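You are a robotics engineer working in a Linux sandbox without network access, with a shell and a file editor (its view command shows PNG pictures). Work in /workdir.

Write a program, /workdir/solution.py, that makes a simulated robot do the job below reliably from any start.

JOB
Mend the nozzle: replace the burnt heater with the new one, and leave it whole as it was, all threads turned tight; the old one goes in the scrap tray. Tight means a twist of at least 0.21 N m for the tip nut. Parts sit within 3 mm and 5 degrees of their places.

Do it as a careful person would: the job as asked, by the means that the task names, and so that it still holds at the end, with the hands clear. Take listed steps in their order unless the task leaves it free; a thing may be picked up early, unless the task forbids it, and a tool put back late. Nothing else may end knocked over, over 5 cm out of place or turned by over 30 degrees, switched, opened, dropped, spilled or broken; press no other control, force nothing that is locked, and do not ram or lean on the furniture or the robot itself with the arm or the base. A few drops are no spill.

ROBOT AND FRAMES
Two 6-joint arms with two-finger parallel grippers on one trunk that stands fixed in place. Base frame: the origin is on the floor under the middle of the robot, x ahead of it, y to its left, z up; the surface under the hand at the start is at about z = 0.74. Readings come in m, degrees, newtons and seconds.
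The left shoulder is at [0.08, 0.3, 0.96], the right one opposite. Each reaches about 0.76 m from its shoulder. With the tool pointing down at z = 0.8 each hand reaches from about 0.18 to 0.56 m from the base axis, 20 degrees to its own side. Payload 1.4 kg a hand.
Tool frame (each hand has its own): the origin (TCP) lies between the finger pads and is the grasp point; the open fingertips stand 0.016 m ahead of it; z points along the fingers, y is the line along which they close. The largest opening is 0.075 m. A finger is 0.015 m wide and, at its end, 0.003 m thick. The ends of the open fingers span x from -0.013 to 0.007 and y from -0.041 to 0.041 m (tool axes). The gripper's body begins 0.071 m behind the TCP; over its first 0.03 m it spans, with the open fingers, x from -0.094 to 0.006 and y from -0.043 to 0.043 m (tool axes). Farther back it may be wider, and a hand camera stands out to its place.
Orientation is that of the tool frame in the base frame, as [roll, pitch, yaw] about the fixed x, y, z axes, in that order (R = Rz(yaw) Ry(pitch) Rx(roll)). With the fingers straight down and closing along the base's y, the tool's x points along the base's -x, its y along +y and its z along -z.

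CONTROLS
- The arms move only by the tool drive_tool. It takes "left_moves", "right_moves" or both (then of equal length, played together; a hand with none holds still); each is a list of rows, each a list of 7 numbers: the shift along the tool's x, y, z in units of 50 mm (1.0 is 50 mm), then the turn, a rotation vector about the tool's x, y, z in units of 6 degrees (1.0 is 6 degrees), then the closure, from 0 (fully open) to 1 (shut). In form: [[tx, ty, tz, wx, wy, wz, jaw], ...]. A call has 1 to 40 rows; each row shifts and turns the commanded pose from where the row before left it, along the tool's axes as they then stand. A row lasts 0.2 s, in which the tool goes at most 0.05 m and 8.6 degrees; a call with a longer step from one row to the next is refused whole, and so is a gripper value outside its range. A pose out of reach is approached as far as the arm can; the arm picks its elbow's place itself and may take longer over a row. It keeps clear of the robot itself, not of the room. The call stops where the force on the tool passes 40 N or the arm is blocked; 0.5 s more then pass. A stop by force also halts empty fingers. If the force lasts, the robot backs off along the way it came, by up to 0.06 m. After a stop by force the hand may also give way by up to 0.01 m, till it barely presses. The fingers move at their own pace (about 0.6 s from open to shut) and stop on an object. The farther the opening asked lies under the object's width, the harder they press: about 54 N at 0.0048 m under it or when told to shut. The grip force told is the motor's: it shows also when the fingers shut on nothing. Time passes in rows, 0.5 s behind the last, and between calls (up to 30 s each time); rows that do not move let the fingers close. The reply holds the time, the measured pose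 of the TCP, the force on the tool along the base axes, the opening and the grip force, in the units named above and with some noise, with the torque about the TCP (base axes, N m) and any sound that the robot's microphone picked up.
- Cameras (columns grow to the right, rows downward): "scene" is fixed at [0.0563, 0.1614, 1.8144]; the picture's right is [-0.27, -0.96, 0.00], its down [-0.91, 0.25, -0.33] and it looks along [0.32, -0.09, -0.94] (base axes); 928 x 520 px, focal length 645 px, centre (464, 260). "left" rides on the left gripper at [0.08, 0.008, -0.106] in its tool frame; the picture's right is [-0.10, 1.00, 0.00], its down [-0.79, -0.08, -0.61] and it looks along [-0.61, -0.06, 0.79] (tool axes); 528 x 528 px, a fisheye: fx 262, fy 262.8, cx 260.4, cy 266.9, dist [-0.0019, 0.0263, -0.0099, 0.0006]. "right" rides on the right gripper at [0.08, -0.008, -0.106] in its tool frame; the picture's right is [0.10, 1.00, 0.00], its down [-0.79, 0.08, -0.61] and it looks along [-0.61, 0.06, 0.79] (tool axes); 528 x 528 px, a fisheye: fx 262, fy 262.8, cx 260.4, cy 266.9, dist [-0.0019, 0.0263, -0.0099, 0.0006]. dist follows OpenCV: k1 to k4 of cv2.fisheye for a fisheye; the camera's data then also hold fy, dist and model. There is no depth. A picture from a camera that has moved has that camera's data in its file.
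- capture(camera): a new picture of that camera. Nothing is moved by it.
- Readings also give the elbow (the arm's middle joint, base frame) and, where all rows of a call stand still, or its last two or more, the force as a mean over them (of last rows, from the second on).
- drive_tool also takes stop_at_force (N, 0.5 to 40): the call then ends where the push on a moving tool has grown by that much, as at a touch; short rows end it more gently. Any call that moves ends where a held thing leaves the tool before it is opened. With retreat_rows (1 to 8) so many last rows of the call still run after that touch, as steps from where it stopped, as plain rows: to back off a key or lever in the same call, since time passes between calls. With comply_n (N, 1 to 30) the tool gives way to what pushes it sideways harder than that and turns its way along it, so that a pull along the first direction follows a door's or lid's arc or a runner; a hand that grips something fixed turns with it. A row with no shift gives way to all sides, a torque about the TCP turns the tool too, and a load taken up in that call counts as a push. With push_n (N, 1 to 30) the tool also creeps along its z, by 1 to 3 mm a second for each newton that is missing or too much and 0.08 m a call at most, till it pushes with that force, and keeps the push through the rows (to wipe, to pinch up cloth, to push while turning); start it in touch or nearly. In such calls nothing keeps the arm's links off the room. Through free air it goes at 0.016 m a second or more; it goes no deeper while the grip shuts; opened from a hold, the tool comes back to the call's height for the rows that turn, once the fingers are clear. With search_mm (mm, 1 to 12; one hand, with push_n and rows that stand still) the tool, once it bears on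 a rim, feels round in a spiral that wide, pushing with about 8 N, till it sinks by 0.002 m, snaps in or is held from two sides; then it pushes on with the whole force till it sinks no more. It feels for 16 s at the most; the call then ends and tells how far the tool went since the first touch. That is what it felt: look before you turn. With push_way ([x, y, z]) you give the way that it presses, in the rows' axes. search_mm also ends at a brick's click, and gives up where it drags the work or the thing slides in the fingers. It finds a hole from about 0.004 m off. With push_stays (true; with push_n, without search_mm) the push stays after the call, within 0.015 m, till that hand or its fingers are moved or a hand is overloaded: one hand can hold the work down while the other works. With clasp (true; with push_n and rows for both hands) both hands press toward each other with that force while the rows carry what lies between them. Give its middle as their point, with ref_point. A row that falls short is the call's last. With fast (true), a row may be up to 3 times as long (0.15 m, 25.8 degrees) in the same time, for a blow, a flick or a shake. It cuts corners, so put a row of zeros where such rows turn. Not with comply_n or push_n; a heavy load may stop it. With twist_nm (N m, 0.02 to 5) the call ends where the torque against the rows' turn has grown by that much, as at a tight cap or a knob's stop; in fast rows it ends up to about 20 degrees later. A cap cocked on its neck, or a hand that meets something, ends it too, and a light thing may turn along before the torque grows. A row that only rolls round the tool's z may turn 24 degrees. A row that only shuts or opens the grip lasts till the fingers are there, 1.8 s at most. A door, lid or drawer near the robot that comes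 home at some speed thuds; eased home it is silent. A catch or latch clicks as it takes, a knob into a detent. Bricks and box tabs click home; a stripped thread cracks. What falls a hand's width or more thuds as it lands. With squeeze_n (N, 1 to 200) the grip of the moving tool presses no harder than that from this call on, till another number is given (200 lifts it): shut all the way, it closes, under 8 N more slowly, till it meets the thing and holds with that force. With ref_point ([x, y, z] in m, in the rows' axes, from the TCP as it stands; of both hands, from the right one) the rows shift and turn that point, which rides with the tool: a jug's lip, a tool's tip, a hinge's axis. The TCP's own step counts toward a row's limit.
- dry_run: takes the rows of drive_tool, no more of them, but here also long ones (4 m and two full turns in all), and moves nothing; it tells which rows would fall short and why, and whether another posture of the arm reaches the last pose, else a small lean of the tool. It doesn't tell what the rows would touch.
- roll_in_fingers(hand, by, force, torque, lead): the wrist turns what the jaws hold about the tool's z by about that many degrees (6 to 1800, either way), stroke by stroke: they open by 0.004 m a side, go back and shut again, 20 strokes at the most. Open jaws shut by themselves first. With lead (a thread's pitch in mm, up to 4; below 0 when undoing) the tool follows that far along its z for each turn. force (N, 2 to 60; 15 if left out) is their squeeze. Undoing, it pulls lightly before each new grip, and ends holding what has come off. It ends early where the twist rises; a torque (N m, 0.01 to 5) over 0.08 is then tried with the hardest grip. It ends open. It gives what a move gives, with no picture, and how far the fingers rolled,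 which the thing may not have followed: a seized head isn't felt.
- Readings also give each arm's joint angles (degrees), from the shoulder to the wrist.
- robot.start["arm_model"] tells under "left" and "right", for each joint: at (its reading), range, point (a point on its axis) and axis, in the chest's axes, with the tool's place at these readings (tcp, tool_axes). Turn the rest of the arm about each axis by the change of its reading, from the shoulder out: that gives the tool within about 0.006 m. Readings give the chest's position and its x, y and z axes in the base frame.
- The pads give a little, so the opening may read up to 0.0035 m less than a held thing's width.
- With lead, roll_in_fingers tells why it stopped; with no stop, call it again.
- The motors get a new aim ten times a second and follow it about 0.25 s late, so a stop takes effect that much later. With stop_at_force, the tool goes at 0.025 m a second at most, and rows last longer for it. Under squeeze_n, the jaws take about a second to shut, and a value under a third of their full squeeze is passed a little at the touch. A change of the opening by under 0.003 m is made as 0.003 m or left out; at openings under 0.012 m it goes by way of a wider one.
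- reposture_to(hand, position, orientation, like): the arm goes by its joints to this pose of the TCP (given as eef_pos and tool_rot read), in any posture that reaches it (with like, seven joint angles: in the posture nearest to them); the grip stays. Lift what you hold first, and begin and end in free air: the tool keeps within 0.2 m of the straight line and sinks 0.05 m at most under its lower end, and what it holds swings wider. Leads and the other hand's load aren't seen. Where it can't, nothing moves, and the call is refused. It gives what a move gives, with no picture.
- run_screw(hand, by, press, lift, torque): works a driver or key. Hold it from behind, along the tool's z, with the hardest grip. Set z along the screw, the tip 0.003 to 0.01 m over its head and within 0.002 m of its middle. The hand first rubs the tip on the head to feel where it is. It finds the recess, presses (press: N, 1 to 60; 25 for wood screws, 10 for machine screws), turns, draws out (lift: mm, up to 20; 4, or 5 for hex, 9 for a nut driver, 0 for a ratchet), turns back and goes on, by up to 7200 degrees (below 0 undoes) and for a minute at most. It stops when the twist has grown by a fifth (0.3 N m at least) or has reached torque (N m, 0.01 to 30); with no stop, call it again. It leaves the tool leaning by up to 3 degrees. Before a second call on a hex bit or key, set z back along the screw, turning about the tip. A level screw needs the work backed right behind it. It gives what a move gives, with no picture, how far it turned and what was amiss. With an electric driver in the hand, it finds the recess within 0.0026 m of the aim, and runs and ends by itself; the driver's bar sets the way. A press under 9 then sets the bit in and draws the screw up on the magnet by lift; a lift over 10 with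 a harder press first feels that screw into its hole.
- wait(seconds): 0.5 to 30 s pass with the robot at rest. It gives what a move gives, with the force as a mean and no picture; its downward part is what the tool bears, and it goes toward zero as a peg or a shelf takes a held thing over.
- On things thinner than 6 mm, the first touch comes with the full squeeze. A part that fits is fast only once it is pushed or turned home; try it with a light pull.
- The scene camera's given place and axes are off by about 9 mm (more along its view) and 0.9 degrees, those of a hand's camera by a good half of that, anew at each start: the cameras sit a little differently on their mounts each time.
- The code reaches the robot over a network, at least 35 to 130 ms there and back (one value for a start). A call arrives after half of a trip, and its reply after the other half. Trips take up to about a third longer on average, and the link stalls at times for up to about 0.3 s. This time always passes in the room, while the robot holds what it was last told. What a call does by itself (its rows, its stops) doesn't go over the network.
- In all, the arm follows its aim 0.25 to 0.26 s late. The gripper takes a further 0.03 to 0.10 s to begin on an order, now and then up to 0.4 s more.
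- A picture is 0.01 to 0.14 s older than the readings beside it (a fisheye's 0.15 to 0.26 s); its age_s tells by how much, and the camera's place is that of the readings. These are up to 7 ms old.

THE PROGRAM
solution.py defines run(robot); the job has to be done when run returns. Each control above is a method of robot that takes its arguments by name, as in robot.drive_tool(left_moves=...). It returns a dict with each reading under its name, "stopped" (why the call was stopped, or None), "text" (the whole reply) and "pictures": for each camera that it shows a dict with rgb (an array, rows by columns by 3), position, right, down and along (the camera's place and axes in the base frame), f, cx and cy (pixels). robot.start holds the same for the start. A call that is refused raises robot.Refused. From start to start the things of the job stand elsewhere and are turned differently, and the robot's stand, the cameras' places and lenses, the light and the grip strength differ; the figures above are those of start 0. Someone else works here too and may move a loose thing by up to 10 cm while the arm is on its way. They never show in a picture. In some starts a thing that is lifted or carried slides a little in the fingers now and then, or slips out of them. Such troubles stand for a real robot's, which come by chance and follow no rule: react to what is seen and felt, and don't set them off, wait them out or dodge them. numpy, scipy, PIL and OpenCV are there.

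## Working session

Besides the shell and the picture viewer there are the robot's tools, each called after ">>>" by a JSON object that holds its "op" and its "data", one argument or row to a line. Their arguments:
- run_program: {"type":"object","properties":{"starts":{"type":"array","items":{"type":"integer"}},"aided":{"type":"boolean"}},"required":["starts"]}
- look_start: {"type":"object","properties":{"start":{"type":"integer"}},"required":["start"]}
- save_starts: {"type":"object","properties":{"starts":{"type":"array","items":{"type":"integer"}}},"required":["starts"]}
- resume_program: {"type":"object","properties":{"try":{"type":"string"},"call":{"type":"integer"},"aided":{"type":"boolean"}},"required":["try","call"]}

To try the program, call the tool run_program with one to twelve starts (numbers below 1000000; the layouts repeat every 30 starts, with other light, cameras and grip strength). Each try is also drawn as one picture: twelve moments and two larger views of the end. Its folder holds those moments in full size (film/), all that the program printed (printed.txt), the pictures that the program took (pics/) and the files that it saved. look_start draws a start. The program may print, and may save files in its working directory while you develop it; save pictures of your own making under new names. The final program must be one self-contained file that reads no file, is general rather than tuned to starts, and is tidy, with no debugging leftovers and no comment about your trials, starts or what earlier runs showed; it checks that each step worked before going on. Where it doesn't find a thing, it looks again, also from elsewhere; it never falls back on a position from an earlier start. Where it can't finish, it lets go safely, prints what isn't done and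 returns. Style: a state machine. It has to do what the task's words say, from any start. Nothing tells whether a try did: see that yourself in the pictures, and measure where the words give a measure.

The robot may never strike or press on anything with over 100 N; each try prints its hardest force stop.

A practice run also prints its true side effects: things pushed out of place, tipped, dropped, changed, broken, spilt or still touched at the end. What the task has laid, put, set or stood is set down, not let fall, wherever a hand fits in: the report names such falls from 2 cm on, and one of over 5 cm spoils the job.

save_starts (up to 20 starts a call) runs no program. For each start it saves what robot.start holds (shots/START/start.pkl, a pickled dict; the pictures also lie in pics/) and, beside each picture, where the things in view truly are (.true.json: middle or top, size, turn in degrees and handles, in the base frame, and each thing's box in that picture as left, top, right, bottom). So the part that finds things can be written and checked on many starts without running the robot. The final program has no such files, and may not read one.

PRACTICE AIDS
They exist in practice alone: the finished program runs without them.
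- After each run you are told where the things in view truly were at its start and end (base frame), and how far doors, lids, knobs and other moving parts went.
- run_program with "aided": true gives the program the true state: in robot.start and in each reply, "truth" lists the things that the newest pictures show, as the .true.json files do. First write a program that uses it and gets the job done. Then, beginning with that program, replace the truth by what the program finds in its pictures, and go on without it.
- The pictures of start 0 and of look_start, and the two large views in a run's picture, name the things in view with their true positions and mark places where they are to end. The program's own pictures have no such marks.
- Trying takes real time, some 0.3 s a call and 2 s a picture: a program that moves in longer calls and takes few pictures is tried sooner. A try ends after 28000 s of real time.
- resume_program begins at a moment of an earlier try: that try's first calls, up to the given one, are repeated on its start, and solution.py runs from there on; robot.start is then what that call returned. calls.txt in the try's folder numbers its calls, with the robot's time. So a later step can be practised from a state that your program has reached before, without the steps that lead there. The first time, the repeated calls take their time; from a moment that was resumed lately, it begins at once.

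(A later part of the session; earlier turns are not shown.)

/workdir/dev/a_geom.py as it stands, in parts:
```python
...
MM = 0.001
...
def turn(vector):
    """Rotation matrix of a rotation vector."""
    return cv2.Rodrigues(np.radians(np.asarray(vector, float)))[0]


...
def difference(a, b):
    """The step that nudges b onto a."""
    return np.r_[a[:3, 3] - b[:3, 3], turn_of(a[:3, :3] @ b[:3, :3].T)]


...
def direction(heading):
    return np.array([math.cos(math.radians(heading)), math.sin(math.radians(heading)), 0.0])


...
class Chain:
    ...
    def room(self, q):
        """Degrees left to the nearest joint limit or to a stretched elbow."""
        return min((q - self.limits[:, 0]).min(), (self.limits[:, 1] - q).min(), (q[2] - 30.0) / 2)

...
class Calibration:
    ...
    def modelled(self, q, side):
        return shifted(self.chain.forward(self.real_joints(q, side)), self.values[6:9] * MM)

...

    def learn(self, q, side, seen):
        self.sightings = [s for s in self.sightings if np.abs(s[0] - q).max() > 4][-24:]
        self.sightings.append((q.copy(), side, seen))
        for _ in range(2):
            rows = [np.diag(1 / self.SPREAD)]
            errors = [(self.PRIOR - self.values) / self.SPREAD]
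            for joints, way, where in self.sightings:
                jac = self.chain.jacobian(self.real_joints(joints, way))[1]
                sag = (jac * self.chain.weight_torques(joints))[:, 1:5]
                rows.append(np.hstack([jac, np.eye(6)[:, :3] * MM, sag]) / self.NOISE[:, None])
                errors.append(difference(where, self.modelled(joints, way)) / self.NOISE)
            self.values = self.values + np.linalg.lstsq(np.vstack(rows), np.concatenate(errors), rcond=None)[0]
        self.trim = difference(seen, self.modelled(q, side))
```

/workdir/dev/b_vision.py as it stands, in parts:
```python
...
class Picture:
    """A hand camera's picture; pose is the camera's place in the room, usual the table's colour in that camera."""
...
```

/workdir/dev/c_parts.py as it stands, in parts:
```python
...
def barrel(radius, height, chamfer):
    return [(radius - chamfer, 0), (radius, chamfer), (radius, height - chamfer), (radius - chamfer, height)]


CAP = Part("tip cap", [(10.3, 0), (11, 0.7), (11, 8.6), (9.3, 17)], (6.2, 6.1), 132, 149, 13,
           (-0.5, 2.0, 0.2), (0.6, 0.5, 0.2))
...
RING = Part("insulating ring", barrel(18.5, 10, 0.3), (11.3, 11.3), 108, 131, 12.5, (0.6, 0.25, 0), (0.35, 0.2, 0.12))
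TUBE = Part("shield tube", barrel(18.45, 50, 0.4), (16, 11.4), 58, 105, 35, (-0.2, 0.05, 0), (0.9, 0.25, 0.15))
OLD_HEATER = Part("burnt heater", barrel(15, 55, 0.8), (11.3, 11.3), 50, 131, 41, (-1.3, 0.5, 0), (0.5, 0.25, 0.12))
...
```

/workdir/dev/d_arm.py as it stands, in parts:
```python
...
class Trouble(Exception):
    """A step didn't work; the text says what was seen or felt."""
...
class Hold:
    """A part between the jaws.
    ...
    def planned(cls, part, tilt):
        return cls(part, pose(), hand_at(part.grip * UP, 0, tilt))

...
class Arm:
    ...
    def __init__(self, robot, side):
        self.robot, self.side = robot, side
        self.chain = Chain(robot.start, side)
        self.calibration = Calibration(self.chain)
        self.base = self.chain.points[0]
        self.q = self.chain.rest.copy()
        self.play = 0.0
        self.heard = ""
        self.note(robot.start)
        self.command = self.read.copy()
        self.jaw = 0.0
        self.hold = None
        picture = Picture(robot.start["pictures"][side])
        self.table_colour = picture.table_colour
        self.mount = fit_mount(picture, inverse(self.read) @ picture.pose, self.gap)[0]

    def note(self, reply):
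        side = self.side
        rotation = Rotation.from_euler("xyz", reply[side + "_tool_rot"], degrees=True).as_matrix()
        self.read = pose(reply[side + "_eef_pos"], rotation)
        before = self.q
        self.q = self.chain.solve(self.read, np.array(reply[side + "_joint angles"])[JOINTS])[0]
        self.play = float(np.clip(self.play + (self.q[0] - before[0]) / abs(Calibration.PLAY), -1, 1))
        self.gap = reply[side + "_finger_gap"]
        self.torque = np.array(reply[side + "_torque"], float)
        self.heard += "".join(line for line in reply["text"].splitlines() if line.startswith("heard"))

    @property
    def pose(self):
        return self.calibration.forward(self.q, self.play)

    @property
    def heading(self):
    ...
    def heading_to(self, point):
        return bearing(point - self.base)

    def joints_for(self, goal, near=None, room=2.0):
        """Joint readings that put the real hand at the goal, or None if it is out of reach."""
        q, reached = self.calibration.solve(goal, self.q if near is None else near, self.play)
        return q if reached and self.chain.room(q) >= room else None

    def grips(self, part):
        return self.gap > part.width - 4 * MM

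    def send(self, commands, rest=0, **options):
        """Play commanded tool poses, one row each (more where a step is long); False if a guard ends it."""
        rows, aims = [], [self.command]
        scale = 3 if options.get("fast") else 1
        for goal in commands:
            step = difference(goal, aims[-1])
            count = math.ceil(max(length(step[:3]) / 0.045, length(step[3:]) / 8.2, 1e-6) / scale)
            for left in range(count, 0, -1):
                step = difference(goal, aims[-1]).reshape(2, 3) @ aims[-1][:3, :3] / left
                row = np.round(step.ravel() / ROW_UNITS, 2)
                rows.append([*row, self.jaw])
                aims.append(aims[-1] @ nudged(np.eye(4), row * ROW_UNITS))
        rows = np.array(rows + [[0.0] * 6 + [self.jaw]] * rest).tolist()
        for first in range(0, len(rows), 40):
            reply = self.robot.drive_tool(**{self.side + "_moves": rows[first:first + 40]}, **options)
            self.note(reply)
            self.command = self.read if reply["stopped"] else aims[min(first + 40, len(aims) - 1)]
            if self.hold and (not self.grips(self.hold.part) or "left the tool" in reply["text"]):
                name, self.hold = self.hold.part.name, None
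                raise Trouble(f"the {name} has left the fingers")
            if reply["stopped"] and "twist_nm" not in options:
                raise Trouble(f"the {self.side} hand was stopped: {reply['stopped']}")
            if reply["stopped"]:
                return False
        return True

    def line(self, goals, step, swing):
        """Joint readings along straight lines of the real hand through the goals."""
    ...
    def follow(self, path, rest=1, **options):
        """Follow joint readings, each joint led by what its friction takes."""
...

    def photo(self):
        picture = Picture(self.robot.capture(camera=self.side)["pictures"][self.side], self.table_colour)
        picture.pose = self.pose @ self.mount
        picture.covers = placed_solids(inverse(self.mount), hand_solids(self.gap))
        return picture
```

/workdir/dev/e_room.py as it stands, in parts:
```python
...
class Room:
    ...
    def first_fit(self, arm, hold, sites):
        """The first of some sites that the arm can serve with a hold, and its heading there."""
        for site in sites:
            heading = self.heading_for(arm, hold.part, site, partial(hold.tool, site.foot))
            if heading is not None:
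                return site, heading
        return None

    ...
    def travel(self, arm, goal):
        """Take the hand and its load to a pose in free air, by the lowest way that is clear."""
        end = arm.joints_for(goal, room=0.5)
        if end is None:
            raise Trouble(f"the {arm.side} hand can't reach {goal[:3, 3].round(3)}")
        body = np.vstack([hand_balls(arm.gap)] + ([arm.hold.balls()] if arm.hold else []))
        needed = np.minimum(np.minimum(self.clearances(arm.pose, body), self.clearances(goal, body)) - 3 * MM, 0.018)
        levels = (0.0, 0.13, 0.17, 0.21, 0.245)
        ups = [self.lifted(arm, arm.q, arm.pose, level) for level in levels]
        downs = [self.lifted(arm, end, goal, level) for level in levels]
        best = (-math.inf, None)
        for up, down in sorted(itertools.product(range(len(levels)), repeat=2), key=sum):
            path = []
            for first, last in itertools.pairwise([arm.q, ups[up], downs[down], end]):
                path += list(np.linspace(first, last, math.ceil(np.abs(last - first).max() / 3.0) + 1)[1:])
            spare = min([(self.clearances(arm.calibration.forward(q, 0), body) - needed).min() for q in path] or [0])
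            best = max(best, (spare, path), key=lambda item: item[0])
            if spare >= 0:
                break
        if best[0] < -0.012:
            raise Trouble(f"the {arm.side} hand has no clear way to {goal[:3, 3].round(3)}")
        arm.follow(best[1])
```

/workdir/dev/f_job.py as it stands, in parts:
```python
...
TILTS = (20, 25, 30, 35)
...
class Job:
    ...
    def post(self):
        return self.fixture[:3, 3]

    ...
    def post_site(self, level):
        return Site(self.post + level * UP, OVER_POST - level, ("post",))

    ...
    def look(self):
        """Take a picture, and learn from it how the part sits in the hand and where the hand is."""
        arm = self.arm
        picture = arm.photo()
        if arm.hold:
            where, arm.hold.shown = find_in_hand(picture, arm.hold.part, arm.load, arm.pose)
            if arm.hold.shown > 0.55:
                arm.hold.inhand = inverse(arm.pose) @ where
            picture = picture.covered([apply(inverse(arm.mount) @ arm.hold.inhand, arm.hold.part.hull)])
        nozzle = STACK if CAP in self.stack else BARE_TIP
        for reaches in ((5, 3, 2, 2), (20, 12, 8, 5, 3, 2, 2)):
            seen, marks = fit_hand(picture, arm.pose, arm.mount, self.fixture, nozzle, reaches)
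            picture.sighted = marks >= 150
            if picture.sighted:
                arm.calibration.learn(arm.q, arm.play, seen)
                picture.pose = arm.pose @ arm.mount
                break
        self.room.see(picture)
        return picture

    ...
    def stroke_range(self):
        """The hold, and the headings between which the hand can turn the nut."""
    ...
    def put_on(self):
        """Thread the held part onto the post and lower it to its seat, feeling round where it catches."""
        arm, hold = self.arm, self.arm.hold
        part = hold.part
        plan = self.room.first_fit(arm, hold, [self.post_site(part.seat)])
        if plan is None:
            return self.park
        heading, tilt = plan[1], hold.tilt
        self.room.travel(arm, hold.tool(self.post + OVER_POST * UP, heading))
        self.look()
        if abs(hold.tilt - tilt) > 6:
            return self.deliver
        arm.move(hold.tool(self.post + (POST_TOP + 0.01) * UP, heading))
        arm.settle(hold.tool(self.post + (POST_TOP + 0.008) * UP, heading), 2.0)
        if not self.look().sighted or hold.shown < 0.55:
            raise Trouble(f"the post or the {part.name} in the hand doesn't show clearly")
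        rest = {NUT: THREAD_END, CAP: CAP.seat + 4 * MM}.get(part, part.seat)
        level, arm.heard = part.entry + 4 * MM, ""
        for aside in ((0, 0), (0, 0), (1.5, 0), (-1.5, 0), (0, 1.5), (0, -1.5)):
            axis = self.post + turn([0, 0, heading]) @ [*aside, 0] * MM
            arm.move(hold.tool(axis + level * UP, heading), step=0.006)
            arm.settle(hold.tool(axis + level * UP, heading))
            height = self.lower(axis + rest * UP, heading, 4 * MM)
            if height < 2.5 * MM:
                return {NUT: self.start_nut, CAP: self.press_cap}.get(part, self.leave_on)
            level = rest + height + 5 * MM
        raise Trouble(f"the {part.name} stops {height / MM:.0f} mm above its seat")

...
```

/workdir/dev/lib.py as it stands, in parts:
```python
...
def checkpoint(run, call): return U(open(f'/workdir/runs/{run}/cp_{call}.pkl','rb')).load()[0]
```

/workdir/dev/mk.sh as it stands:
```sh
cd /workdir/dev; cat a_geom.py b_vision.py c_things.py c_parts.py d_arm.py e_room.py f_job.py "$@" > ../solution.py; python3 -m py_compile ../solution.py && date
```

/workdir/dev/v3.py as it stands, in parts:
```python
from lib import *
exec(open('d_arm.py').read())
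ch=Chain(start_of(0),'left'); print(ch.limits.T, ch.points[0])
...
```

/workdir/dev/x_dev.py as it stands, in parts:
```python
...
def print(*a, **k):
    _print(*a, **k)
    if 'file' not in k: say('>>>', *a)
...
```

```bash
cd /workdir/dev && cat c_parts.py && cat x_dev.py && cat x_t.py && cat lib.py
```

```text
class Part:
    """A part with a bore. Its frame lies on its axis, at its lower end (sizes in mm).

    seat is its level on the post, entry the level below which it fits closely.
    tone is its lightness, warmth and greenness against the table's, with their leeway.
    """

    def __init__(self, name, profile, bores, seat, entry, grip, tone, leeway, corners=36):
        self.name, self.corners = name, corners
        self.hull = lathe(*profile, corners=corners)
        self.bores = [circle(bores[0], 0), circle(bores[1], profile[-1][1])]
        self.radius = max(radius for radius, _ in profile) * MM
        self.width = 2 * self.radius * math.cos(math.pi / corners)
        self.height, self.seat, self.entry, self.grip = profile[-1][1] * MM, seat * MM, entry * MM, grip * MM
        self.reversible = bores[0] == bores[1]
        self.tone, self.leeway = np.array(tone), np.array(leeway)

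    def solids(self, where):
        """Its body, and the bore of the end that faces the camera."""
        level = inverse(where)[2, 3]
        bore = self.bores[:1] if level < 0 else self.bores[1:] if level > self.height else []
        return [(apply(where, points), ANY) for points in [self.hull] + bore]

    def middle(self, where):
        return apply(where, self.height / 2 * UP)

    def likeness(self, picture):
        return np.exp(-0.5 * (((picture.tones - self.tone) / self.leeway) ** 2).sum(2))

    def rests(self, fallen):
        """The ways it can rest on the table with its middle over the origin."""
        spins = (0, 15, 30, 45) if self.corners == 6 else (0,)
        turns = [(turn([0, 0, spin]), self.height / 2) for spin in spins]
        if fallen:
            turns += [] if self.reversible else [(turn([180, 0, 0]), self.height / 2)]
            turns += [(turn([0, 0, yaw]) @ turn([0, 90, 0]) @ turn([0, 0, 30]), self.width / 2)
                      for yaw in range(0, 180 if self.reversible else 360, 15)]
        return [pose(level * UP - axes[:, 2] * self.height / 2, axes) for axes, level in turns]


def stands(where):
    return where[2, 2] > 0.7


def barrel(radius, height, chamfer):
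    return [(radius - chamfer, 0), (radius, chamfer), (radius, height - chamfer), (radius - chamfer, height)]


CAP = Part("tip cap", [(10.3, 0), (11, 0.7), (11, 8.6), (9.3, 17)], (6.2, 6.1), 132, 149, 13,
           (-0.5, 2.0, 0.2), (0.6, 0.5, 0.2))
NUT = Part("tip nut", barrel(16.7, 13, 0.4), (9.4, 9.4), 118, 132, 12.5, (-1.2, 0.15, 0), (0.5, 0.2, 0.12), corners=6)
RING = Part("insulating ring", barrel(18.5, 10, 0.3), (11.3, 11.3), 108, 131, 12.5, (0.6, 0.25, 0), (0.35, 0.2, 0.12))
TUBE = Part("shield tube", barrel(18.45, 50, 0.4), (16, 11.4), 58, 105, 35, (-0.2, 0.05, 0), (0.9, 0.25, 0.15))
OLD_HEATER = Part("burnt heater", barrel(15, 55, 0.8), (11.3, 11.3), 50, 131, 41, (-1.3, 0.5, 0), (0.5, 0.25, 0.12))
NEW_HEATER = Part("new heater", barrel(15, 55, 0.8), (11.3, 11.3), 50, 131, 41, (-0.7, 1.0, 0.2), (0.7, 0.35, 0.13))


def fit_part(picture, part, where, spread, reaches, axes=np.eye(3), covers=None):
    """Refine a part's pose; spread is how far it may be off along and about the given axes."""
    centre = pose(part.middle(where), axes)
    own = inverse(centre) @ where
    view = inverse(picture.pose) @ centre
    covers = picture.covers if covers is None else covers

    def placing(step):
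        return view @ nudged(np.eye(4), step) @ own

    def marks_at(placed):
        return outline_marks(picture, part.solids(placed) + covers, spacing=2.0)

    step, hits, share = fit_outline(picture, marks_at, placing, spread, reaches)
    return picture.pose @ placing(step), share if hits > 20 else 0.0


def match_part(picture, part, likeness, where, shifts, covers=()):
    """How well outline and colour of a part match the picture, for each shift of a pose."""
    view = inverse(picture.pose)
    solids = part.solids(view @ where)
    points, normals, _ = outline_marks(picture, [*solids, *covers])
    if len(points) < 20:
        return np.zeros(len(shifts))
    every = max(1, len(points) // 50)
    points, (across, down) = points[::every], normals[::every].T
    body = silhouette(solids[0][0])[0]
    body = 0.75 * body[::max(1, len(body) // 10)] + 0.25 * part.middle(view @ where)
    shifts = (shifts @ view[:3, :3].T)[:, None]
    grain = sample(picture.grain, picture.project(points + shifts))
    outline = (grain[..., 0] * (across ** 2 - down ** 2) + grain[..., 1] * 2 * across * down).mean(1)
    return outline * (0.3 + 0.7 * np.sqrt(sample(likeness, picture.project(body + shifts)).mean(1)))


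def search_part(picture, part, around, radius, fallen, room):
    """Poses in which the part may rest near a point, with their scores, the best first."""
    likeness = part.likeness(picture)
    tile = np.arange(-0.024, 0.025, 0.002)
    tile = np.stack(np.meshgrid(tile, tile, [0]), -1).reshape(-1, 3)
    count = math.ceil(radius / 0.05 - 0.5)
    found = []
    for step in itertools.product(range(-count, count + 1), repeat=2):
        centre = np.r_[around[:2] + 0.05 * np.array(step), TABLE_Z]
        shifts = room.floor_under(centre + tile) - centre
        pixels = picture.pixels(centre + shifts + part.height / 2 * UP)[None]
        promise = sample(likeness, pixels) * sample(picture.open_view, pixels)
        if 0.05 * length(step) > radius + 0.025 or promise.max() < 0.3:
            continue
        for rest in part.rests(fallen):
            scores = match_part(picture, part, likeness, shifted(rest, centre), shifts)
            where = shifted(rest, centre + shifts[scores.argmax()])
            if scores.max() > 0.15 and not room.hides(part, part.middle(where), picture.pose[:3, 3]):
                found.append((scores.max(), where))
    found.sort(key=lambda item: -item[0])
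    refined = []
    for _, where in found[:12 if fallen else 5]:
        spin = 8 if part.corners == 6 or where[2, 2] ** 2 < 0.5 else 0
        where, share = fit_part(picture, part, where, [4 * MM, 4 * MM, 2.5 * MM, 0.8, 0.8, spin], (4, 3, 2, 2))
        refined.append((share * match_part(picture, part, likeness, where, np.zeros((1, 3)))[0], where))
    return sorted(refined, key=lambda item: -item[0])


def find_on_post(picture, part, post, lowest, highest):
    """The best score of the part on the post between two levels, and its pose there."""
    likeness, shifts = part.likeness(picture), np.outer(np.arange(0, 6, 0.5) * MM, UP)
    spread = [0.6 * MM, 0.6 * MM, 2 * MM, 1.5, 1.5, 8 if part.corners == 6 else 0]
    fits = []
    for level in np.arange(lowest, highest - 1 * MM, 5 * MM):
        covers = placed_solids(inverse(picture.pose) @ pose(post), post_above(level + part.height + 3 * MM))
        rests = [shifted(rest, post + level * UP) for rest in part.rests(False)]
        scores = np.array([match_part(picture, part, likeness, rest, shifts, covers) for rest in rests])
        rest, shift = np.unravel_index(scores.argmax(), scores.shape)
        where, share = fit_part(picture, part, shifted(rests[rest], shifts[shift]), spread, (3, 2, 2),
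                                covers=covers + picture.covers)
        fits.append((share * match_part(picture, part, likeness, where, shifts[:1], covers)[0], where))
    return max(fits, key=lambda fit: fit[0])


def find_in_hand(picture, part, where, tool):
    """The pose of a held part that may have slid or swivelled between the pads, and the share that shows."""
    def refined(guess, slack):
        spread = [slack * MM, 0.4 * MM, slack * MM, 0.6, 2 * slack, 0.6]
        return fit_part(picture, part, guess, spread, (4, 3, 2, 2), tool[:3, :3], covers=[])

    best = refined(where, 1.2)
    if best[1] > 0.8:
        return best
    fits, likeness = [(best[1] + 0.08, best)], part.likeness(picture)
    slides = np.array([[x, 0, z] for x in range(-12, 13) for z in np.arange(-12, 22, 1.5)]) * MM @ tool[:3, :3].T
    for swivel in range(-40, 41, 8):
        turned = tool @ pose(GRIP_POINT, turn([0, swivel, 0])) @ pose(-GRIP_POINT) @ inverse(tool) @ where
        fit = refined(shifted(turned, slides[match_part(picture, part, likeness, turned, slides).argmax()]), 2.5)
        fits.append((fit[1] - abs(swivel) / 500, fit))
    return max(fits, key=lambda item: item[0])[1]




# ---- development harness ----
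import pickle, io, os, time, traceback
np.set_printoptions(precision=4, suppress=True, linewidth=200)
LOG, OUT, STATE = [], open('dev.txt', 'w'), dict(name='', clock=0.0, truth={}, calls=0)
PARTS = {p.name: p for p in (CAP, NUT, RING, TUBE, OLD_HEATER, NEW_HEATER)}
RESUME = None
STOP_AT = FIRST = None
def say(*a):
    print(f"[{STATE['calls']:4d} {STATE['clock']:6.1f}]", *a, file=OUT, flush=True)
_print = print
def print(*a, **k):
    _print(*a, **k)
    if 'file' not in k: say('>>>', *a)
class Counted:
    def __init__(self, robot): self._r, self.start, self.Refused = robot, robot.start, robot.Refused
    def __getattr__(self, name):
        f = getattr(self._r, name)
        def g(*a, **k):
            r = f(*a, **k); STATE['calls'] += 1; STATE['clock'] = r.get('clock', STATE['clock']); STATE['reply'] = r
            if name == 'capture': STATE['truth'] = {t['name']: t for t in r.get('truth', [])}
            extra = [l for l in r['text'].split('\n') if l and not l.startswith(('left', 'right', 'chest', 'clock'))]
            if name != 'capture' and (extra or r['stopped']): say('   !!', r['stopped'], extra)
            return r
        return g
def angle_between(a, b): return math.degrees(math.acos(np.clip(unit(a) @ unit(b), -1, 1)))
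def mm(v): return (np.asarray(v) * 1000).round(1)
def rel(job, p): return mm(np.asarray(p) - job.post) if job.fixture is not None else mm(p)
def true_of(job, name):
    t = STATE['truth'].get(name)
    if t is None: return None
    ny = round(job.post[1] / 0.05) * 0.05
    R = turn([0, 0, wrapped(bearing(job.fixture[:3, 0]), 180)])
    return R @ (np.array(t['centre']) - [0.48, STATE.get('ny', ny), 0.74]) + job.post, t['tilt']
def wrap(cls, name, after):
    f = getattr(cls, name)
    def g(self, *a, **k):
        r = f(self, *a, **k); after(self, r, *a, **k); return r
    setattr(cls, name, g)
def after_look(job, pic):
    a = job.arm
    for n in ('shield tube', 'tip cap'):
        if 'ny' not in STATE and n in STATE['truth']: STATE['ny'] = round(STATE['truth'][n]['centre'][1] / .05) * .05
    LOG.append(dict(tag=STATE['name'], call=STATE['calls'], side=a.side, pic=pic.data, usual=a.table_colour, tool=a.pose, mount=a.mount, gap=a.gap, truth=STATE['truth'], N=job.fixture, ok=pic.sighted,
                    hold=a.hold and (a.hold.part.name, a.hold.inhand), loose={p.name: w for p, w in job.loose.items()}, stack=[p.name for p in job.stack]))
    s = f'  look#{len(LOG)-1} sighted={pic.sighted} trim={(a.calibration.trim*[1e3,1e3,1e3,1,1,1]).round(1)}'
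    if a.hold:
        h = a.hold; t = true_of(job, h.part.name)
        s += f' held share={h.shown:.2f} foot_in_tool={mm(h.inhand[:3,3])} axis={h.inhand[:3,2].round(3)} lean={angle_between(a.load[:3,2],UP):.1f} foot={rel(job,a.load[:3,3])}'
        if t: s += f' err={mm(h.part.middle(a.load)-t[0])} truetilt={t[1]}'
    say(s)
def after_spot(job, r, pic, part, around, radius, fallen=False, **k):
    t = true_of(job, part.name)
    say(f'  spot {part.name} r={radius} -> {r}', r and mm(job.loose[part][:3, 3]), f"axis={job.loose[part][:3,2].round(2)} err={mm(part.middle(job.loose[part]) - t[0])} truetilt={t[1]} scores={STATE['scores']}" if r and t else ('true', mm(t[0]), t[1], STATE['scores']) if t else '')
def after_send(a, r, commands, rest=0, **k):
    j = STATE['job']
    say(f"      {a.side[0]} n={len(commands)} {'foot' if a.hold else 'grip'}={rel(j, a.load[:3,3] if a.hold else apply(a.pose, GRIP_POINT))} hd={bearing(a.pose[:3,1])-90:.1f} lag={a.lag.round(1)} F={np.round(STATE['reply'][a.side+'_wrist_force'],0)} Mz={a.torque[2]} gap={a.gap*1000:.1f} {k or ''}")
wrap(Job, 'look', after_look); wrap(Job, 'spot', after_spot); wrap(Arm, 'send', after_send)
wrap(Job, 'spot_tray', lambda j, r, p: say('  tray', r, r and mm(j.tray[:3, 3])))
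_sp = search_part
def search_part(*a):
    r = _sp(*a); STATE['scores'] = [(round(float(s), 2), round(float(w[2, 2]))) for s, w in r[:4]]; return r
DROPS = {}
_follow = Arm.follow
def follow(arm, path, *a, **k):
    key = (STATE['name'], arm.hold and arm.hold.part.name)
    if DROPS.get(key) and len(path) > 6:
        n = max(1, min(len(path) - 2, round(DROPS[key].pop(0) * len(path))))
        _follow(arm, path[:n]); name = arm.hold.part.name; arm.hold = None
        arm.jaw = 1 - (arm.gap + .008) / FULL_GAP; _follow(arm, path[n:n + 2]); arm.set_gap(0.0)
        raise Trouble(f'(test drop) the {name} has left the fingers')
    return _follow(arm, path, *a, **k)
Arm.follow = follow
_fop = find_on_post
def find_on_post(pic, part, post, *levels):
    sc, w = _fop(pic, part, post, *levels); t = STATE['truth'].get(part.name)
    say(f'  on_post {part.name} at {mm(w[:3,3]-post)} yaw={bearing(w[:3,0])%60:.1f} lean={angle_between(w[:3,2],UP):.1f} score={sc:.2f}', t and f"true z={(t['centre'][2]-.74-part.height/2)*1000:.1f} yaw={t['yaw']%60} tilt={t['tilt']}")
    return sc, w
class P(pickle.Pickler):
    def persistent_id(self, o):
        if isinstance(o, Counted): return ('robot',)
        if isinstance(o, Part): return ('part', o.name)
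        if isinstance(o, type) and globals().get(o.__name__) is o and o.__module__ == Job.__module__: return ('class', o.__name__)
class U(pickle.Unpickler):
    def persistent_load(self, i): return STATE['robot'] if i[0] == 'robot' else PARTS[i[1]] if i[0] == 'part' else globals()[i[1]]
class Halt(BaseException): pass
def staged(name):
    f = getattr(Job, name)
    def g(job):
        STATE['name'] = name
        with open(f"cp_{STATE['calls']}.pkl", 'wb') as o: P(o).dump((job, name, STATE.get('ny')))
        say(f"== {name} part={job.part and job.part.name} arm={job.arm.side} stack={len(job.stack)} cpu={time.process_time():.0f}")
        if STOP_AT and STOP_AT(job, name): raise Halt
        return f(job)
    setattr(Job, name, g)
for _n in 'survey seek take_off draw_off unscrew pick_up park scrap put_on leave_on start_nut tighten press_cap inspect recover review wind_up'.split():
    if hasattr(Job, _n): staged(_n)
def run(robot):
    robot = STATE['robot'] = Counted(robot)
    try:
        if RESUME:
            job, name, ny = U(open(f'/workdir/runs/{RESUME[0]}/cp_{RESUME[1]}.pkl', 'rb')).load(); STATE['calls'] = RESUME[1]
            if ny is not None: STATE['ny'] = ny
        else:
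            job, name = Job(robot), 'survey'
        STATE['job'] = job
        job.run(FIRST(job, name) if FIRST else getattr(job, name))
    except Halt: pass
    except Exception: print(traceback.format_exc())
    finally:
        pickle.dump(LOG, open('log.pkl', 'wb'))
        _print('end', STATE['name'], 'clock', STATE['clock'], 'calls', STATE['calls'])
RESUME=('024_start24',234)
_look = Job.look
def look(job):
    arm = job.arm; ims = []
    for k in range(3):
        r = arm.robot.capture(camera='left'); p = r['pictures']['left']; ims.append(np.float32(p['rgb']))
        say('cap', p['age_s'], STATE['clock'], np.round(p['position'], 4), np.abs(cv2.blur(ims[-1] - ims[0], (5, 5))).mean().round(2))
        arm.robot.wait(seconds=0.5)
    return _look(job)
Job.look = look
STOP_AT = lambda job, name: name in ('put_on', 'recover')
FIRST = lambda job, name: job.pick_up
import sys, pickle, glob
exec(open('/workdir/dev/a_geom.py').read()); exec(open('/workdir/dev/b_vision.py').read()); exec(open('/workdir/dev/c_things.py').read()); exec(open('/workdir/dev/c_parts.py').read())
np.set_printoptions(precision=4, suppress=True, linewidth=200)
def load(run):
    L = pickle.load(open(glob.glob(f'/workdir/runs/{run}')[0] + '/log.pkl', 'rb'))
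    for side in ('left', 'right'):
        own = [e for e in L if e['side'] == side]
        if own and 'usual' not in own[0]:
            u = np.median([pic_of(e).table_colour for e in own[:5]], 0)
            for e in own: e['usual'] = u
    return L
def cam_of(e): return e['tool'] @ e['mount']
def overlay(e, curves, box, z=4, cam=None, gamma=.75):
    pic = Picture(e['pic']); cam = cam_of(e) if cam is None else cam
    im = (255 * (pic.rgb[box[1]:box[3], box[0]:box[2]] / 255) ** gamma).astype(np.uint8)
    im = cv2.resize(im, None, fx=z, fy=z, interpolation=cv2.INTER_CUBIC)
    for pts in curves:
        px = (pic.project(apply(inverse(cam), pts)) - box[:2] + .5) * z - .5
        for p in px: cv2.circle(im, (int(round(p[0])), int(round(p[1]))), 1, (255, 0, 255), -1)
    return im
def tile(ims, cols, out='/workdir/pics/a.png'):
    h = max(i.shape[0] for i in ims); w = max(i.shape[1] for i in ims)
    W = np.zeros((h * ((len(ims) + cols - 1) // cols), w * min(cols, len(ims)), 3), np.uint8)
    for k, im in enumerate(ims): W[k // cols * h:k // cols * h + im.shape[0], k % cols * w:k % cols * w + im.shape[1]] = im
    cv2.imwrite(out, W[..., ::-1])
def side_rect(e, n, z0, z1, half=25, s=8):
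    pic = Picture(e['pic']); cam = cam_of(e)
    v = unit((n - cam[:3, 3]) * [1, 1, 0]); a = np.cross(v, UP)
    xs = np.arange(-half, half, 1 / s); zs = np.arange(z1, z0, -1 / s)
    P = n + (xs[None, :, None] * a + zs[:, None, None] * UP) * MM
    im = sample(pic.rgb, pic.project(apply(inverse(cam), P.reshape(-1, 3))).reshape(len(zs), len(xs), 2))
    im = (255 * (im / 255) ** .75).astype(np.uint8)
    for z in range(z0, z1, 10):
        y = int((z1 - z) * s); cv2.line(im, (0, y), (30, y), (255, 255, 0), 1); cv2.putText(im, str(z), (0, y - 2), 0, .45, (255, 255, 0), 1)
    for x in range(-20, 21, 5):
        for y in range(0, im.shape[0], 20): im[y:y + 3, int((x + half) * s)] = (255, 0, 255)
    return im
def top_rect(e, c, half=24, s=8, cam=None):
    pic = Picture(e['pic']); cam = cam_of(e) if cam is None else cam
    xs = np.arange(-half, half, 1 / s)
    P = np.asarray(c) + (xs[None, :, None] * np.array([1., 0, 0]) - xs[:, None, None] * np.array([0, 1., 0])) * MM
    im = sample(pic.rgb, pic.project(apply(inverse(cam), P.reshape(-1, 3))).reshape(len(xs), len(xs), 2))
    im = (255 * (im / 255) ** .6).astype(np.uint8)
    for x in range(-20, 21, 5):
        for y in range(-20, 21, 5): cv2.circle(im, (int((x + half) * s), int((y + half) * s)), 1, (255, 0, 255), -1)
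    return im
import json
def layout(i):
    T={}
    for c in ('scene','left','right'):
        d=json.load(open(f'/workdir/shots/{i}/pics/000_{c}.true.json'))
        d=d if isinstance(d,list) else d.get('things',d)
        for t in d: T[t['name']]=t
    return T
def start_of(i): return pickle.load(open(f'/workdir/shots/{i}/start.pkl','rb'))
def pic_of(e):
    p = Picture(e['pic'], e.get('usual')); p.pose = cam_of(e); p.covers = placed_solids(inverse(e['mount']), hand_solids(e['gap'])); return p
def draw(pic, solids, where, box=(0,0,528,528), z=1):
    pts,_,_ = outline_marks(pic, placed_solids(inverse(pic.pose)@where, solids) + pic.covers)
    im = cv2.resize((255*(pic.rgb[box[1]:box[3], box[0]:box[2]]/255)**.75).astype(np.uint8), None, fx=z, fy=z, interpolation=cv2.INTER_CUBIC)
    for p in (pic.project(pts) - box[:2] + .5)*z - .5: cv2.circle(im, (int(round(p[0])), int(round(p[1]))), 0 if z < 3 else 1, (255,0,255), -1)
    return im
def draw_part(pic, part, where, z=4, half=50):
    pts,_,_ = outline_marks(pic, part.solids(inverse(pic.pose)@where) + pic.covers, 3)
    c = np.clip(pic.pixels(part.middle(where)).round().astype(int), half, 527-half); box=(c[0]-half,c[1]-half,c[0]+half,c[1]+half)
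    im = cv2.resize((255*(pic.rgb[box[1]:box[3], box[0]:box[2]]/255)**.7).astype(np.uint8), None, fx=z, fy=z, interpolation=cv2.INTER_CUBIC)
    for p in (pic.project(pts) - box[:2] + .5)*z - .5: cv2.circle(im, (int(round(p[0])), int(round(p[1]))), 1, (255,0,255), -1)
    return im
def part_by(name): return {p.name:p for p in (CAP,NUT,RING,TUBE,OLD_HEATER,NEW_HEATER)}[name]
def to_world(e, t):
    N=e['N']; tn=[v['centre'] for k,v in e['truth'].items() if k in('shield tube','tip cap')][0]
    R=turn([0,0,wrapped(bearing(N[:3,0]),180)])
    return R@(np.array(t)-[tn[0],tn[1],.74])+N[:3,3]
def tone_at(pic, part, where):
    view=inverse(pic.pose); body=silhouette(apply(view@where,part.hull))[0]; body=.75*body+.25*part.middle(view@where)
    t=sample(pic.tones,pic.project(body)[None])[0]; return np.median(t,0).round(2), t.std(0).round(2)
def true_place(L, e, name):
    t = e['truth'].get(name)
    if not t or 'centre' not in t: return None
    e0 = next(x for x in L if 'shield tube' in x['truth'] or 'tip cap' in x['truth'])
    return to_world(dict(N=e['N'], truth=e0['truth']), t['centre'])
def crop_at(e, p3, half=45, z=4):
    p = pic_of(e); c = np.clip(p.pixels(p3).round().astype(int), half, 527-half)
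    return cv2.resize((255*(p.rgb[c[1]-half:c[1]+half,c[0]-half:c[0]+half]/255)**.7).astype(np.uint8),None,fx=z,fy=z,interpolation=cv2.INTER_CUBIC)
for _f in ('d_arm','e_room','f_job'): exec(open(f'/workdir/dev/{_f}.py').read())
class U(pickle.Unpickler):
    def persistent_load(self, i): return None if i[0]=='robot' else part_by(i[1]) if i[0]=='part' else globals()[i[1]]
    def find_class(self, m, n): return Exception if n=='Refused' else super().find_class(m, n)
def checkpoint(run, call): return U(open(f'/workdir/runs/{run}/cp_{call}.pkl','rb')).load()[0]
```

```bash
cd /workdir/runs && ls | tail -30 && for p in "tip cap" "insulating ring" "tip nut" "shield tube" "new heater"; do echo "$p"; for r in 024_start2 024_start14 024_start10 024_start9; do awk -v p="$p" '/== put_on/{on=index($0,p)>0} /== /{if(!/put_on/)on=0} on&&/gap=/{match($0,/gap=[0-9.]+/); g=substr($0,RSTART,RLENGTH)} END{printf "%s ", g}' $r/dev.txt; done; echo; done; grep -n "==\|>>>" 024_start21/dev.txt | tail -40
```

```text
017_start1
018_start0
019_start0
019_start5
020_start2
020_start3
020_start5
020_start7
021_start3
022_start3
023_start2
023_start3
023_start5
023_start7
024_start1
024_start10
024_start11
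024_start12
024_start14
024_start18
024_start2
024_start21
024_start24
024_start4
024_start6
024_start9
025_start21
026_start21
027_start24
028_start24
tip cap
gap=20.8 gap=20.7 gap=20.8 gap=20.7 
insulating ring
gap=36.0 gap=35.9 gap=35.7 gap=35.6 
tip nut
gap=28.4 gap=28.4 gap=28.5 gap=28.4 
shield tube
gap=36.4 gap=36.4 gap=36.2 gap=36.4 
new heater
gap=29.2 gap=29.6 gap=29.0 gap=29.3 
330:[ 274  413.9] == park part=insulating ring arm=left stack=2 cpu=10
345:[ 287  434.8] == take_off part=shield tube arm=left stack=2 cpu=11
361:[ 301  453.9] == draw_off part=shield tube arm=left stack=2 cpu=11
364:[ 303  457.7] == park part=shield tube arm=left stack=1 cpu=11
378:[ 315  474.9] == take_off part=burnt heater arm=left stack=1 cpu=12
393:[ 328  492.5] == draw_off part=burnt heater arm=left stack=1 cpu=14
396:[ 330  496.5] == scrap part=burnt heater arm=left stack=0 cpu=14
397:[ 330  496.5] == park part=burnt heater arm=left stack=0 cpu=15
412:[ 343  516.7] == pick_up part=burnt heater arm=left stack=0 cpu=15
415:[ 346  529.5] == pick_up part=burnt heater arm=right stack=0 cpu=18
431:[ 359  546.5] == scrap part=burnt heater arm=right stack=0 cpu=20
446:[ 371  562.3] == pick_up part=new heater arm=right stack=0 cpu=21
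448:[ 372  566.1] == pick_up part=new heater arm=left stack=0 cpu=22
471:[ 392  591.0] >>> Trouble: the jaws shut to 25 mm, not on the new heater.
472:[ 392  591.0] == recover part=new heater arm=left stack=0 cpu=23
476:[ 395  594.6] == seek part=new heater arm=left stack=0 cpu=23
535:[ 434  696.6] == pick_up part=new heater arm=right stack=0 cpu=31
537:[ 435  702.1] == pick_up part=new heater arm=left stack=0 cpu=32
560:[ 456  727.4] >>> Trouble: the new heater has left the fingers.
561:[ 456  727.4] == recover part=new heater arm=left stack=0 cpu=33
565:[ 459  730.1] == seek part=new heater arm=left stack=0 cpu=33
572:[ 463  737.3] == pick_up part=new heater arm=left stack=0 cpu=34
573:[ 463  737.3] >>> Trouble: no hand can get at the new heater.
574:[ 463  737.3] == recover part=new heater arm=left stack=0 cpu=35
577:[ 465  740.6] == pick_up part=new heater arm=left stack=0 cpu=35
578:[ 465  740.6] >>> Trouble: no hand can get at the new heater.
579:[ 465  740.6] == recover part=new heater arm=left stack=0 cpu=36
582:[ 467  743.5] == pick_up part=new heater arm=left stack=0 cpu=36
583:[ 467  743.5] >>> Trouble: no hand can get at the new heater.
584:[ 467  743.5] == recover part=new heater arm=left stack=0 cpu=37
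587:[ 469  746.3] == pick_up part=new heater arm=left stack=0 cpu=37
588:[ 469  746.3] >>> Trouble: no hand can get at the new heater.
589:[ 469  746.3] == recover part=new heater arm=left stack=0 cpu=38
592:[ 471  749.1] == pick_up part=new heater arm=left stack=0 cpu=38
593:[ 471  749.1] >>> Trouble: no hand can get at the new heater.
594:[ 471  749.1] == recover part=new heater arm=left stack=0 cpu=39
597:[ 473  752.0] == pick_up part=new heater arm=left stack=0 cpu=39
598:[ 473  752.0] >>> Trouble: no hand can get at the new heater.
599:[ 473  752.0] == wind_up part=new heater arm=left stack=0 cpu=41
603:[ 476  759.7] >>> Not done: the new heater isn't fitted; the shield tube isn't fitted; the insulating ring isn't fitted; the tip nut isn't fitted; the tip cap isn't fitted; the tip nut isn't tightened.
```

```bash
cd /workdir/dev && mkdir -p bak && cp [a-f]_*.py bak/ && python3 - <<'EOF'
import re
def sub(f, a, b, n=1):
    s = open(f).read(); assert s.count(a) == n, (f, a, s.count(a)); open(f, 'w').write(s.replace(a, b))
# 1, 2
sub('d_arm.py', '''    def photo(self):
        picture = Picture(''', '''    def realign(self):
        """In free air, give the arm its aim afresh: after a stop that aim is only roughly known."""
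        angles = Rotation.from_matrix(self.command[:3, :3]).as_euler("xyz", degrees=True)
        self.adrift = False
        with contextlib.suppress(self.robot.Refused):
            self.note(self.robot.reposture_to(hand=self.side, position=self.command[:3, 3].tolist(),
                                              orientation=angles.tolist(), like=np.insert(self.q, 2, 0).tolist()))

    def photo(self):
        self.note(self.robot.wait(seconds=0.5))
        picture = Picture(''')
sub('d_arm.py', '''        self.heard = ""
        self.note(robot.start)
        self.command = self.read.copy()
        self.jaw = 0.0
        self.hold = None
''', '''        self.heard = ""
        self.hold = None
        self.note(robot.start)
        self.command = self.read.copy()
        self.adrift = False
        self.jaw = 0.0
''')
sub('d_arm.py', '''    def note(self, reply):
        side = self.side
''', '''    def note(self, reply):
        """Take in the readings of a reply, and see that the held part is still there."""
        side = self.side
''')
sub('d_arm.py', '''if line.startswith("heard"))
''', '''if line.startswith("heard"))
        if reply.get("stopped"):
            self.command, self.adrift = self.read, True
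        if self.hold and (not self.grips(self.hold.part) or "left the tool" in reply["text"]):
            name, self.hold = self.hold.part.name, None
            raise Trouble(f"the {name} has left the fingers")
''')
sub('d_arm.py', '''            self.note(reply)
            self.command = self.read if reply["stopped"] else aims[min(first + 40, len(aims) - 1)]
            if self.hold and (not self.grips(self.hold.part) or "left the tool" in reply["text"]):
                name, self.hold = self.hold.part.name, None
                raise Trouble(f"the {name} has left the fingers")
''', '''            self.command = aims[min(first + 40, len(aims) - 1)]
            self.note(reply)
''')
sub('e_room.py', '''        arm.follow(best[1])
''', '''        arm.follow(best[1])
        if arm.adrift or np.abs(arm.lag).max() > 1.5:
            arm.realign()
''')
# 3
sub('a_geom.py', '(q[2] - 30.0) / 2)', '(q[2] - 30.0) / 3)')
# 5
sub('a_geom.py', '''    def learn(self, q, side, seen):
''', '''    def learn(self, q, side, seen, trust=0.9):
        """Take in a sighting; trust is the share of what the model then misses that is kept as trim."""
''')
sub('a_geom.py', 'self.trim = difference(seen, self.modelled(q, side))', 'self.trim = trust * difference(seen, self.modelled(q, side))')
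sub('f_job.py', 'arm.calibration.learn(arm.q, arm.play, seen)\n', 'arm.calibration.learn(arm.q, arm.play, seen, 0.45 if arm.hold else 0.9)\n')
sub('f_job.py', '''        for aside in ((0, 0), (0, 0), (1.5, 0), (-1.5, 0), (0, 1.5), (0, -1.5)):
            axis = self.post + turn([0, 0, heading]) @ [*aside, 0] * MM
''', '''        for aside, way in [(0, 0)] * 2 + [(2 * MM, way) for way in (0, 180, 60, 240, 120, 300)]:
            axis = self.post + aside * direction(heading + way)
''')
sub('c_parts.py', '[(10.3, 0), (11, 0.7), (11, 8.6), (9.3, 17)], (6.2, 6.1)', '[(10.5, 0), (11.25, 0.7), (11.25, 8.6), (9.5, 17)], (6.3, 6.2)')
sub('c_parts.py', 'barrel(18.5, 10, 0.3), (11.3, 11.3)', 'barrel(18.7, 10, 0.3), (11.4, 11.4)')
EOF
cat > t10.py <<'EOF'
exec(open('/workdir/dev/lib.py').read())
for run in sorted(glob.glob('/workdir/runs/024_*')):
    run = run.split('/')[-1]
    calls = sorted(int(f.split('_')[-1][:-4]) for f in glob.glob(f'/workdir/runs/{run}/cp_*.pkl'))
    job = checkpoint(run, calls[2]); arm = job.worker
    out = []
    for room in (2, 4):
        Arm.joints_for.__defaults__ = (None, room)
        try: h, lo, hi = job.stroke_range(); s = f'tilt {h.tilt:.0f} {lo:.0f}..{hi:.0f}'
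        except Trouble as t: s = 'none'
        for part in (CAP, RING, TUBE, OLD_HEATER):
            r = [(t, job.room.first_fit(arm, Hold.planned(part, t), [job.post_site(part.seat)])) for t in TILTS]
            s += ' | ' + ' '.join(f'{t}:{p[1]:.0f}' for t, p in r if p)
        out.append(s)
    print(run, job.post.round(3), arm.side, f'radial {arm.heading_to(job.post):.0f}'); print('   ', out[0]); print('   ', out[1])
EOF
python3 t10.py
```

```text
024_start1 [0.467 0.044 0.74 ] left radial -32
    tilt 15 -92..28 | 20:-32 25:-32 30:-32 35:-32 | 20:-32 25:-32 30:-32 35:-32 | 20:-32 25:-32 30:-32 35:-32 | 20:-32 25:-32 30:-32 35:-32
    tilt 15 -92..28 | 20:-32 25:-32 30:-32 35:-32 | 20:-32 25:-32 30:-32 35:-32 | 20:-32 25:-32 30:-32 35:-32 | 20:-32 25:-32 30:-32 35:-32
024_start10 [0.474 0.103 0.74 ] left radial -25
    tilt 15 -85..35 | 20:-25 25:-25 30:-25 35:-25 | 20:-25 25:-25 30:-25 35:-25 | 20:-25 25:-25 30:-25 35:-25 | 20:-25 25:-25 30:-25 35:-25
    tilt 15 -85..35 | 20:-25 25:-25 30:-25 35:-25 | 20:-25 25:-25 30:-25 35:-25 | 20:-25 25:-25 30:-25 35:-25 | 20:-25 25:-25 30:-25 35:-25
024_start11 [0.479 0.1   0.74 ] left radial -25
    tilt 15 -85..35 | 20:-25 25:-25 30:-25 35:-25 | 20:-25 25:-25 30:-25 35:-25 | 20:-25 25:-25 30:-25 35:-25 | 20:-25 25:-25 30:-25 35:-25
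    tilt 15 -85..35 | 20:-25 25:-25 30:-25 35:-25 | 20:-25 25:-25 30:-25 35:-25 | 20:-25 25:-25 30:-25 35:-25 | 20:-25 25:-25 30:-25 35:-25
024_start12 [0.474 0.15  0.74 ] left radial -20
    tilt 15 -80..40 | 20:-20 25:-20 30:-20 35:-20 | 20:-20 25:-20 30:-20 35:-20 | 20:-20 25:-20 30:-20 35:-20 | 20:-20 25:-20 30:-20 35:-20
    tilt 15 -80..40 | 20:-20 25:-20 30:-20 35:-20 | 20:-20 25:-20 30:-20 35:-20 | 20:-20 25:-20 30:-20 35:-20 | 20:-20 25:-20 30:-20 35:-20
024_start14 [0.469 0.045 0.74 ] left radial -32
    tilt 15 -92..28 | 20:-32 25:-32 30:-32 35:-32 | 20:-32 25:-32 30:-32 35:-32 | 20:-32 25:-32 30:-32 35:-32 | 20:-32 25:-32 30:-32 35:-32
    tilt 15 -92..28 | 20:-32 25:-32 30:-32 35:-32 | 20:-32 25:-32 30:-32 35:-32 | 20:-32 25:-32 30:-32 35:-32 | 20:-32 25:-32 30:-32 35:-32
024_start18 [0.477 0.101 0.74 ] left radial -25
    tilt 15 -85..35 | 20:-25 25:-25 30:-25 35:-25 | 20:-25 25:-25 30:-25 35:-25 | 20:-25 25:-25 30:-25 35:-25 | 20:-25 25:-25 30:-25 35:-25
    tilt 15 -85..35 | 20:-25 25:-25 30:-25 35:-25 | 20:-25 25:-25 30:-25 35:-25 | 20:-25 25:-25 30:-25 35:-25 | 20:-25 25:-25 30:-25 35:-25
024_start2 [0.473 0.05  0.74 ] left radial -31
    tilt 15 -91..29 | 20:-31 25:-31 30:-31 35:-31 | 20:-31 25:-31 30:-31 35:-31 | 20:-31 25:-31 30:-31 35:-31 | 20:-31 25:-31 30:-31 35:-31
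    tilt 15 -91..29 | 20:-31 25:-31 30:-31 35:-31 | 20:-31 25:-31 30:-31 35:-31 | 20:-31 25:-31 30:-31 35:-31 | 20:-31 25:-31 30:-31 35:-31
024_start21 [0.472 0.051 0.74 ] left radial -31
    tilt 15 -91..29 | 20:-31 25:-31 30:-31 35:-31 | 20:-31 25:-31 30:-31 35:-31 | 20:-31 25:-31 30:-31 35:-31 | 20:-31 25:-31 30:-31 35:-31
    tilt 20 -91..29 | 20:-31 25:-31 30:-31 35:-31 | 20:-31 25:-31 30:-31 35:-31 | 20:-31 25:-31 30:-31 35:-31 | 20:-31 25:-31 30:-31 35:-31
024_start24 [0.471 0.139 0.74 ] left radial -21
    tilt 15 -81..39 | 20:-21 25:-21 30:-21 35:-21 | 20:-21 25:-21 30:-21 35:-21 | 20:-21 25:-21 30:-21 35:-21 | 20:-21 25:-21 30:-21 35:-21
    tilt 15 -81..39 | 20:-21 25:-21 30:-21 35:-21 | 20:-21 25:-21 30:-21 35:-21 | 20:-21 25:-21 30:-21 35:-21 | 20:-21 25:-21 30:-21 35:-21
024_start4 [0.469 0.094 0.74 ] left radial -27
    tilt 15 -87..33 | 20:-27 25:-27 30:-27 35:-27 | 20:-27 25:-27 30:-27 35:-27 | 20:-27 25:-27 30:-27 35:-27 | 20:-27 25:-27 30:-27 35:-27
    tilt 15 -87..33 | 20:-27 25:-27 30:-27 35:-27 | 20:-27 25:-27 30:-27 35:-27 | 20:-27 25:-27 30:-27 35:-27 | 20:-27 25:-27 30:-27 35:-27
024_start6 [0.474 0.103 0.74 ] left radial -25
    tilt 15 -85..35 | 20:-25 25:-25 30:-25 35:-25 | 20:-25 25:-25 30:-25 35:-25 | 20:-25 25:-25 30:-25 35:-25 | 20:-25 25:-25 30:-25 35:-25
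    tilt 15 -85..35 | 20:-25 25:-25 30:-25 35:-25 | 20:-25 25:-25 30:-25 35:-25 | 20:-25 25:-25 30:-25 35:-25 | 20:-25 25:-25 30:-25 35:-25
024_start9 [0.471 0.096 0.74 ] left radial -26
    tilt 15 -86..34 | 20:-26 25:-26 30:-26 35:-26 | 20:-26 25:-26 30:-26 35:-26 | 20:-26 25:-26 30:-26 35:-26 | 20:-26 25:-26 30:-26 35:-26
    tilt 15 -86..34 | 20:-26 25:-26 30:-26 35:-26 | 20:-26 25:-26 30:-26 35:-26 | 20:-26 25:-26 30:-26 35:-26 | 20:-26 25:-26 30:-26 35:-26
```

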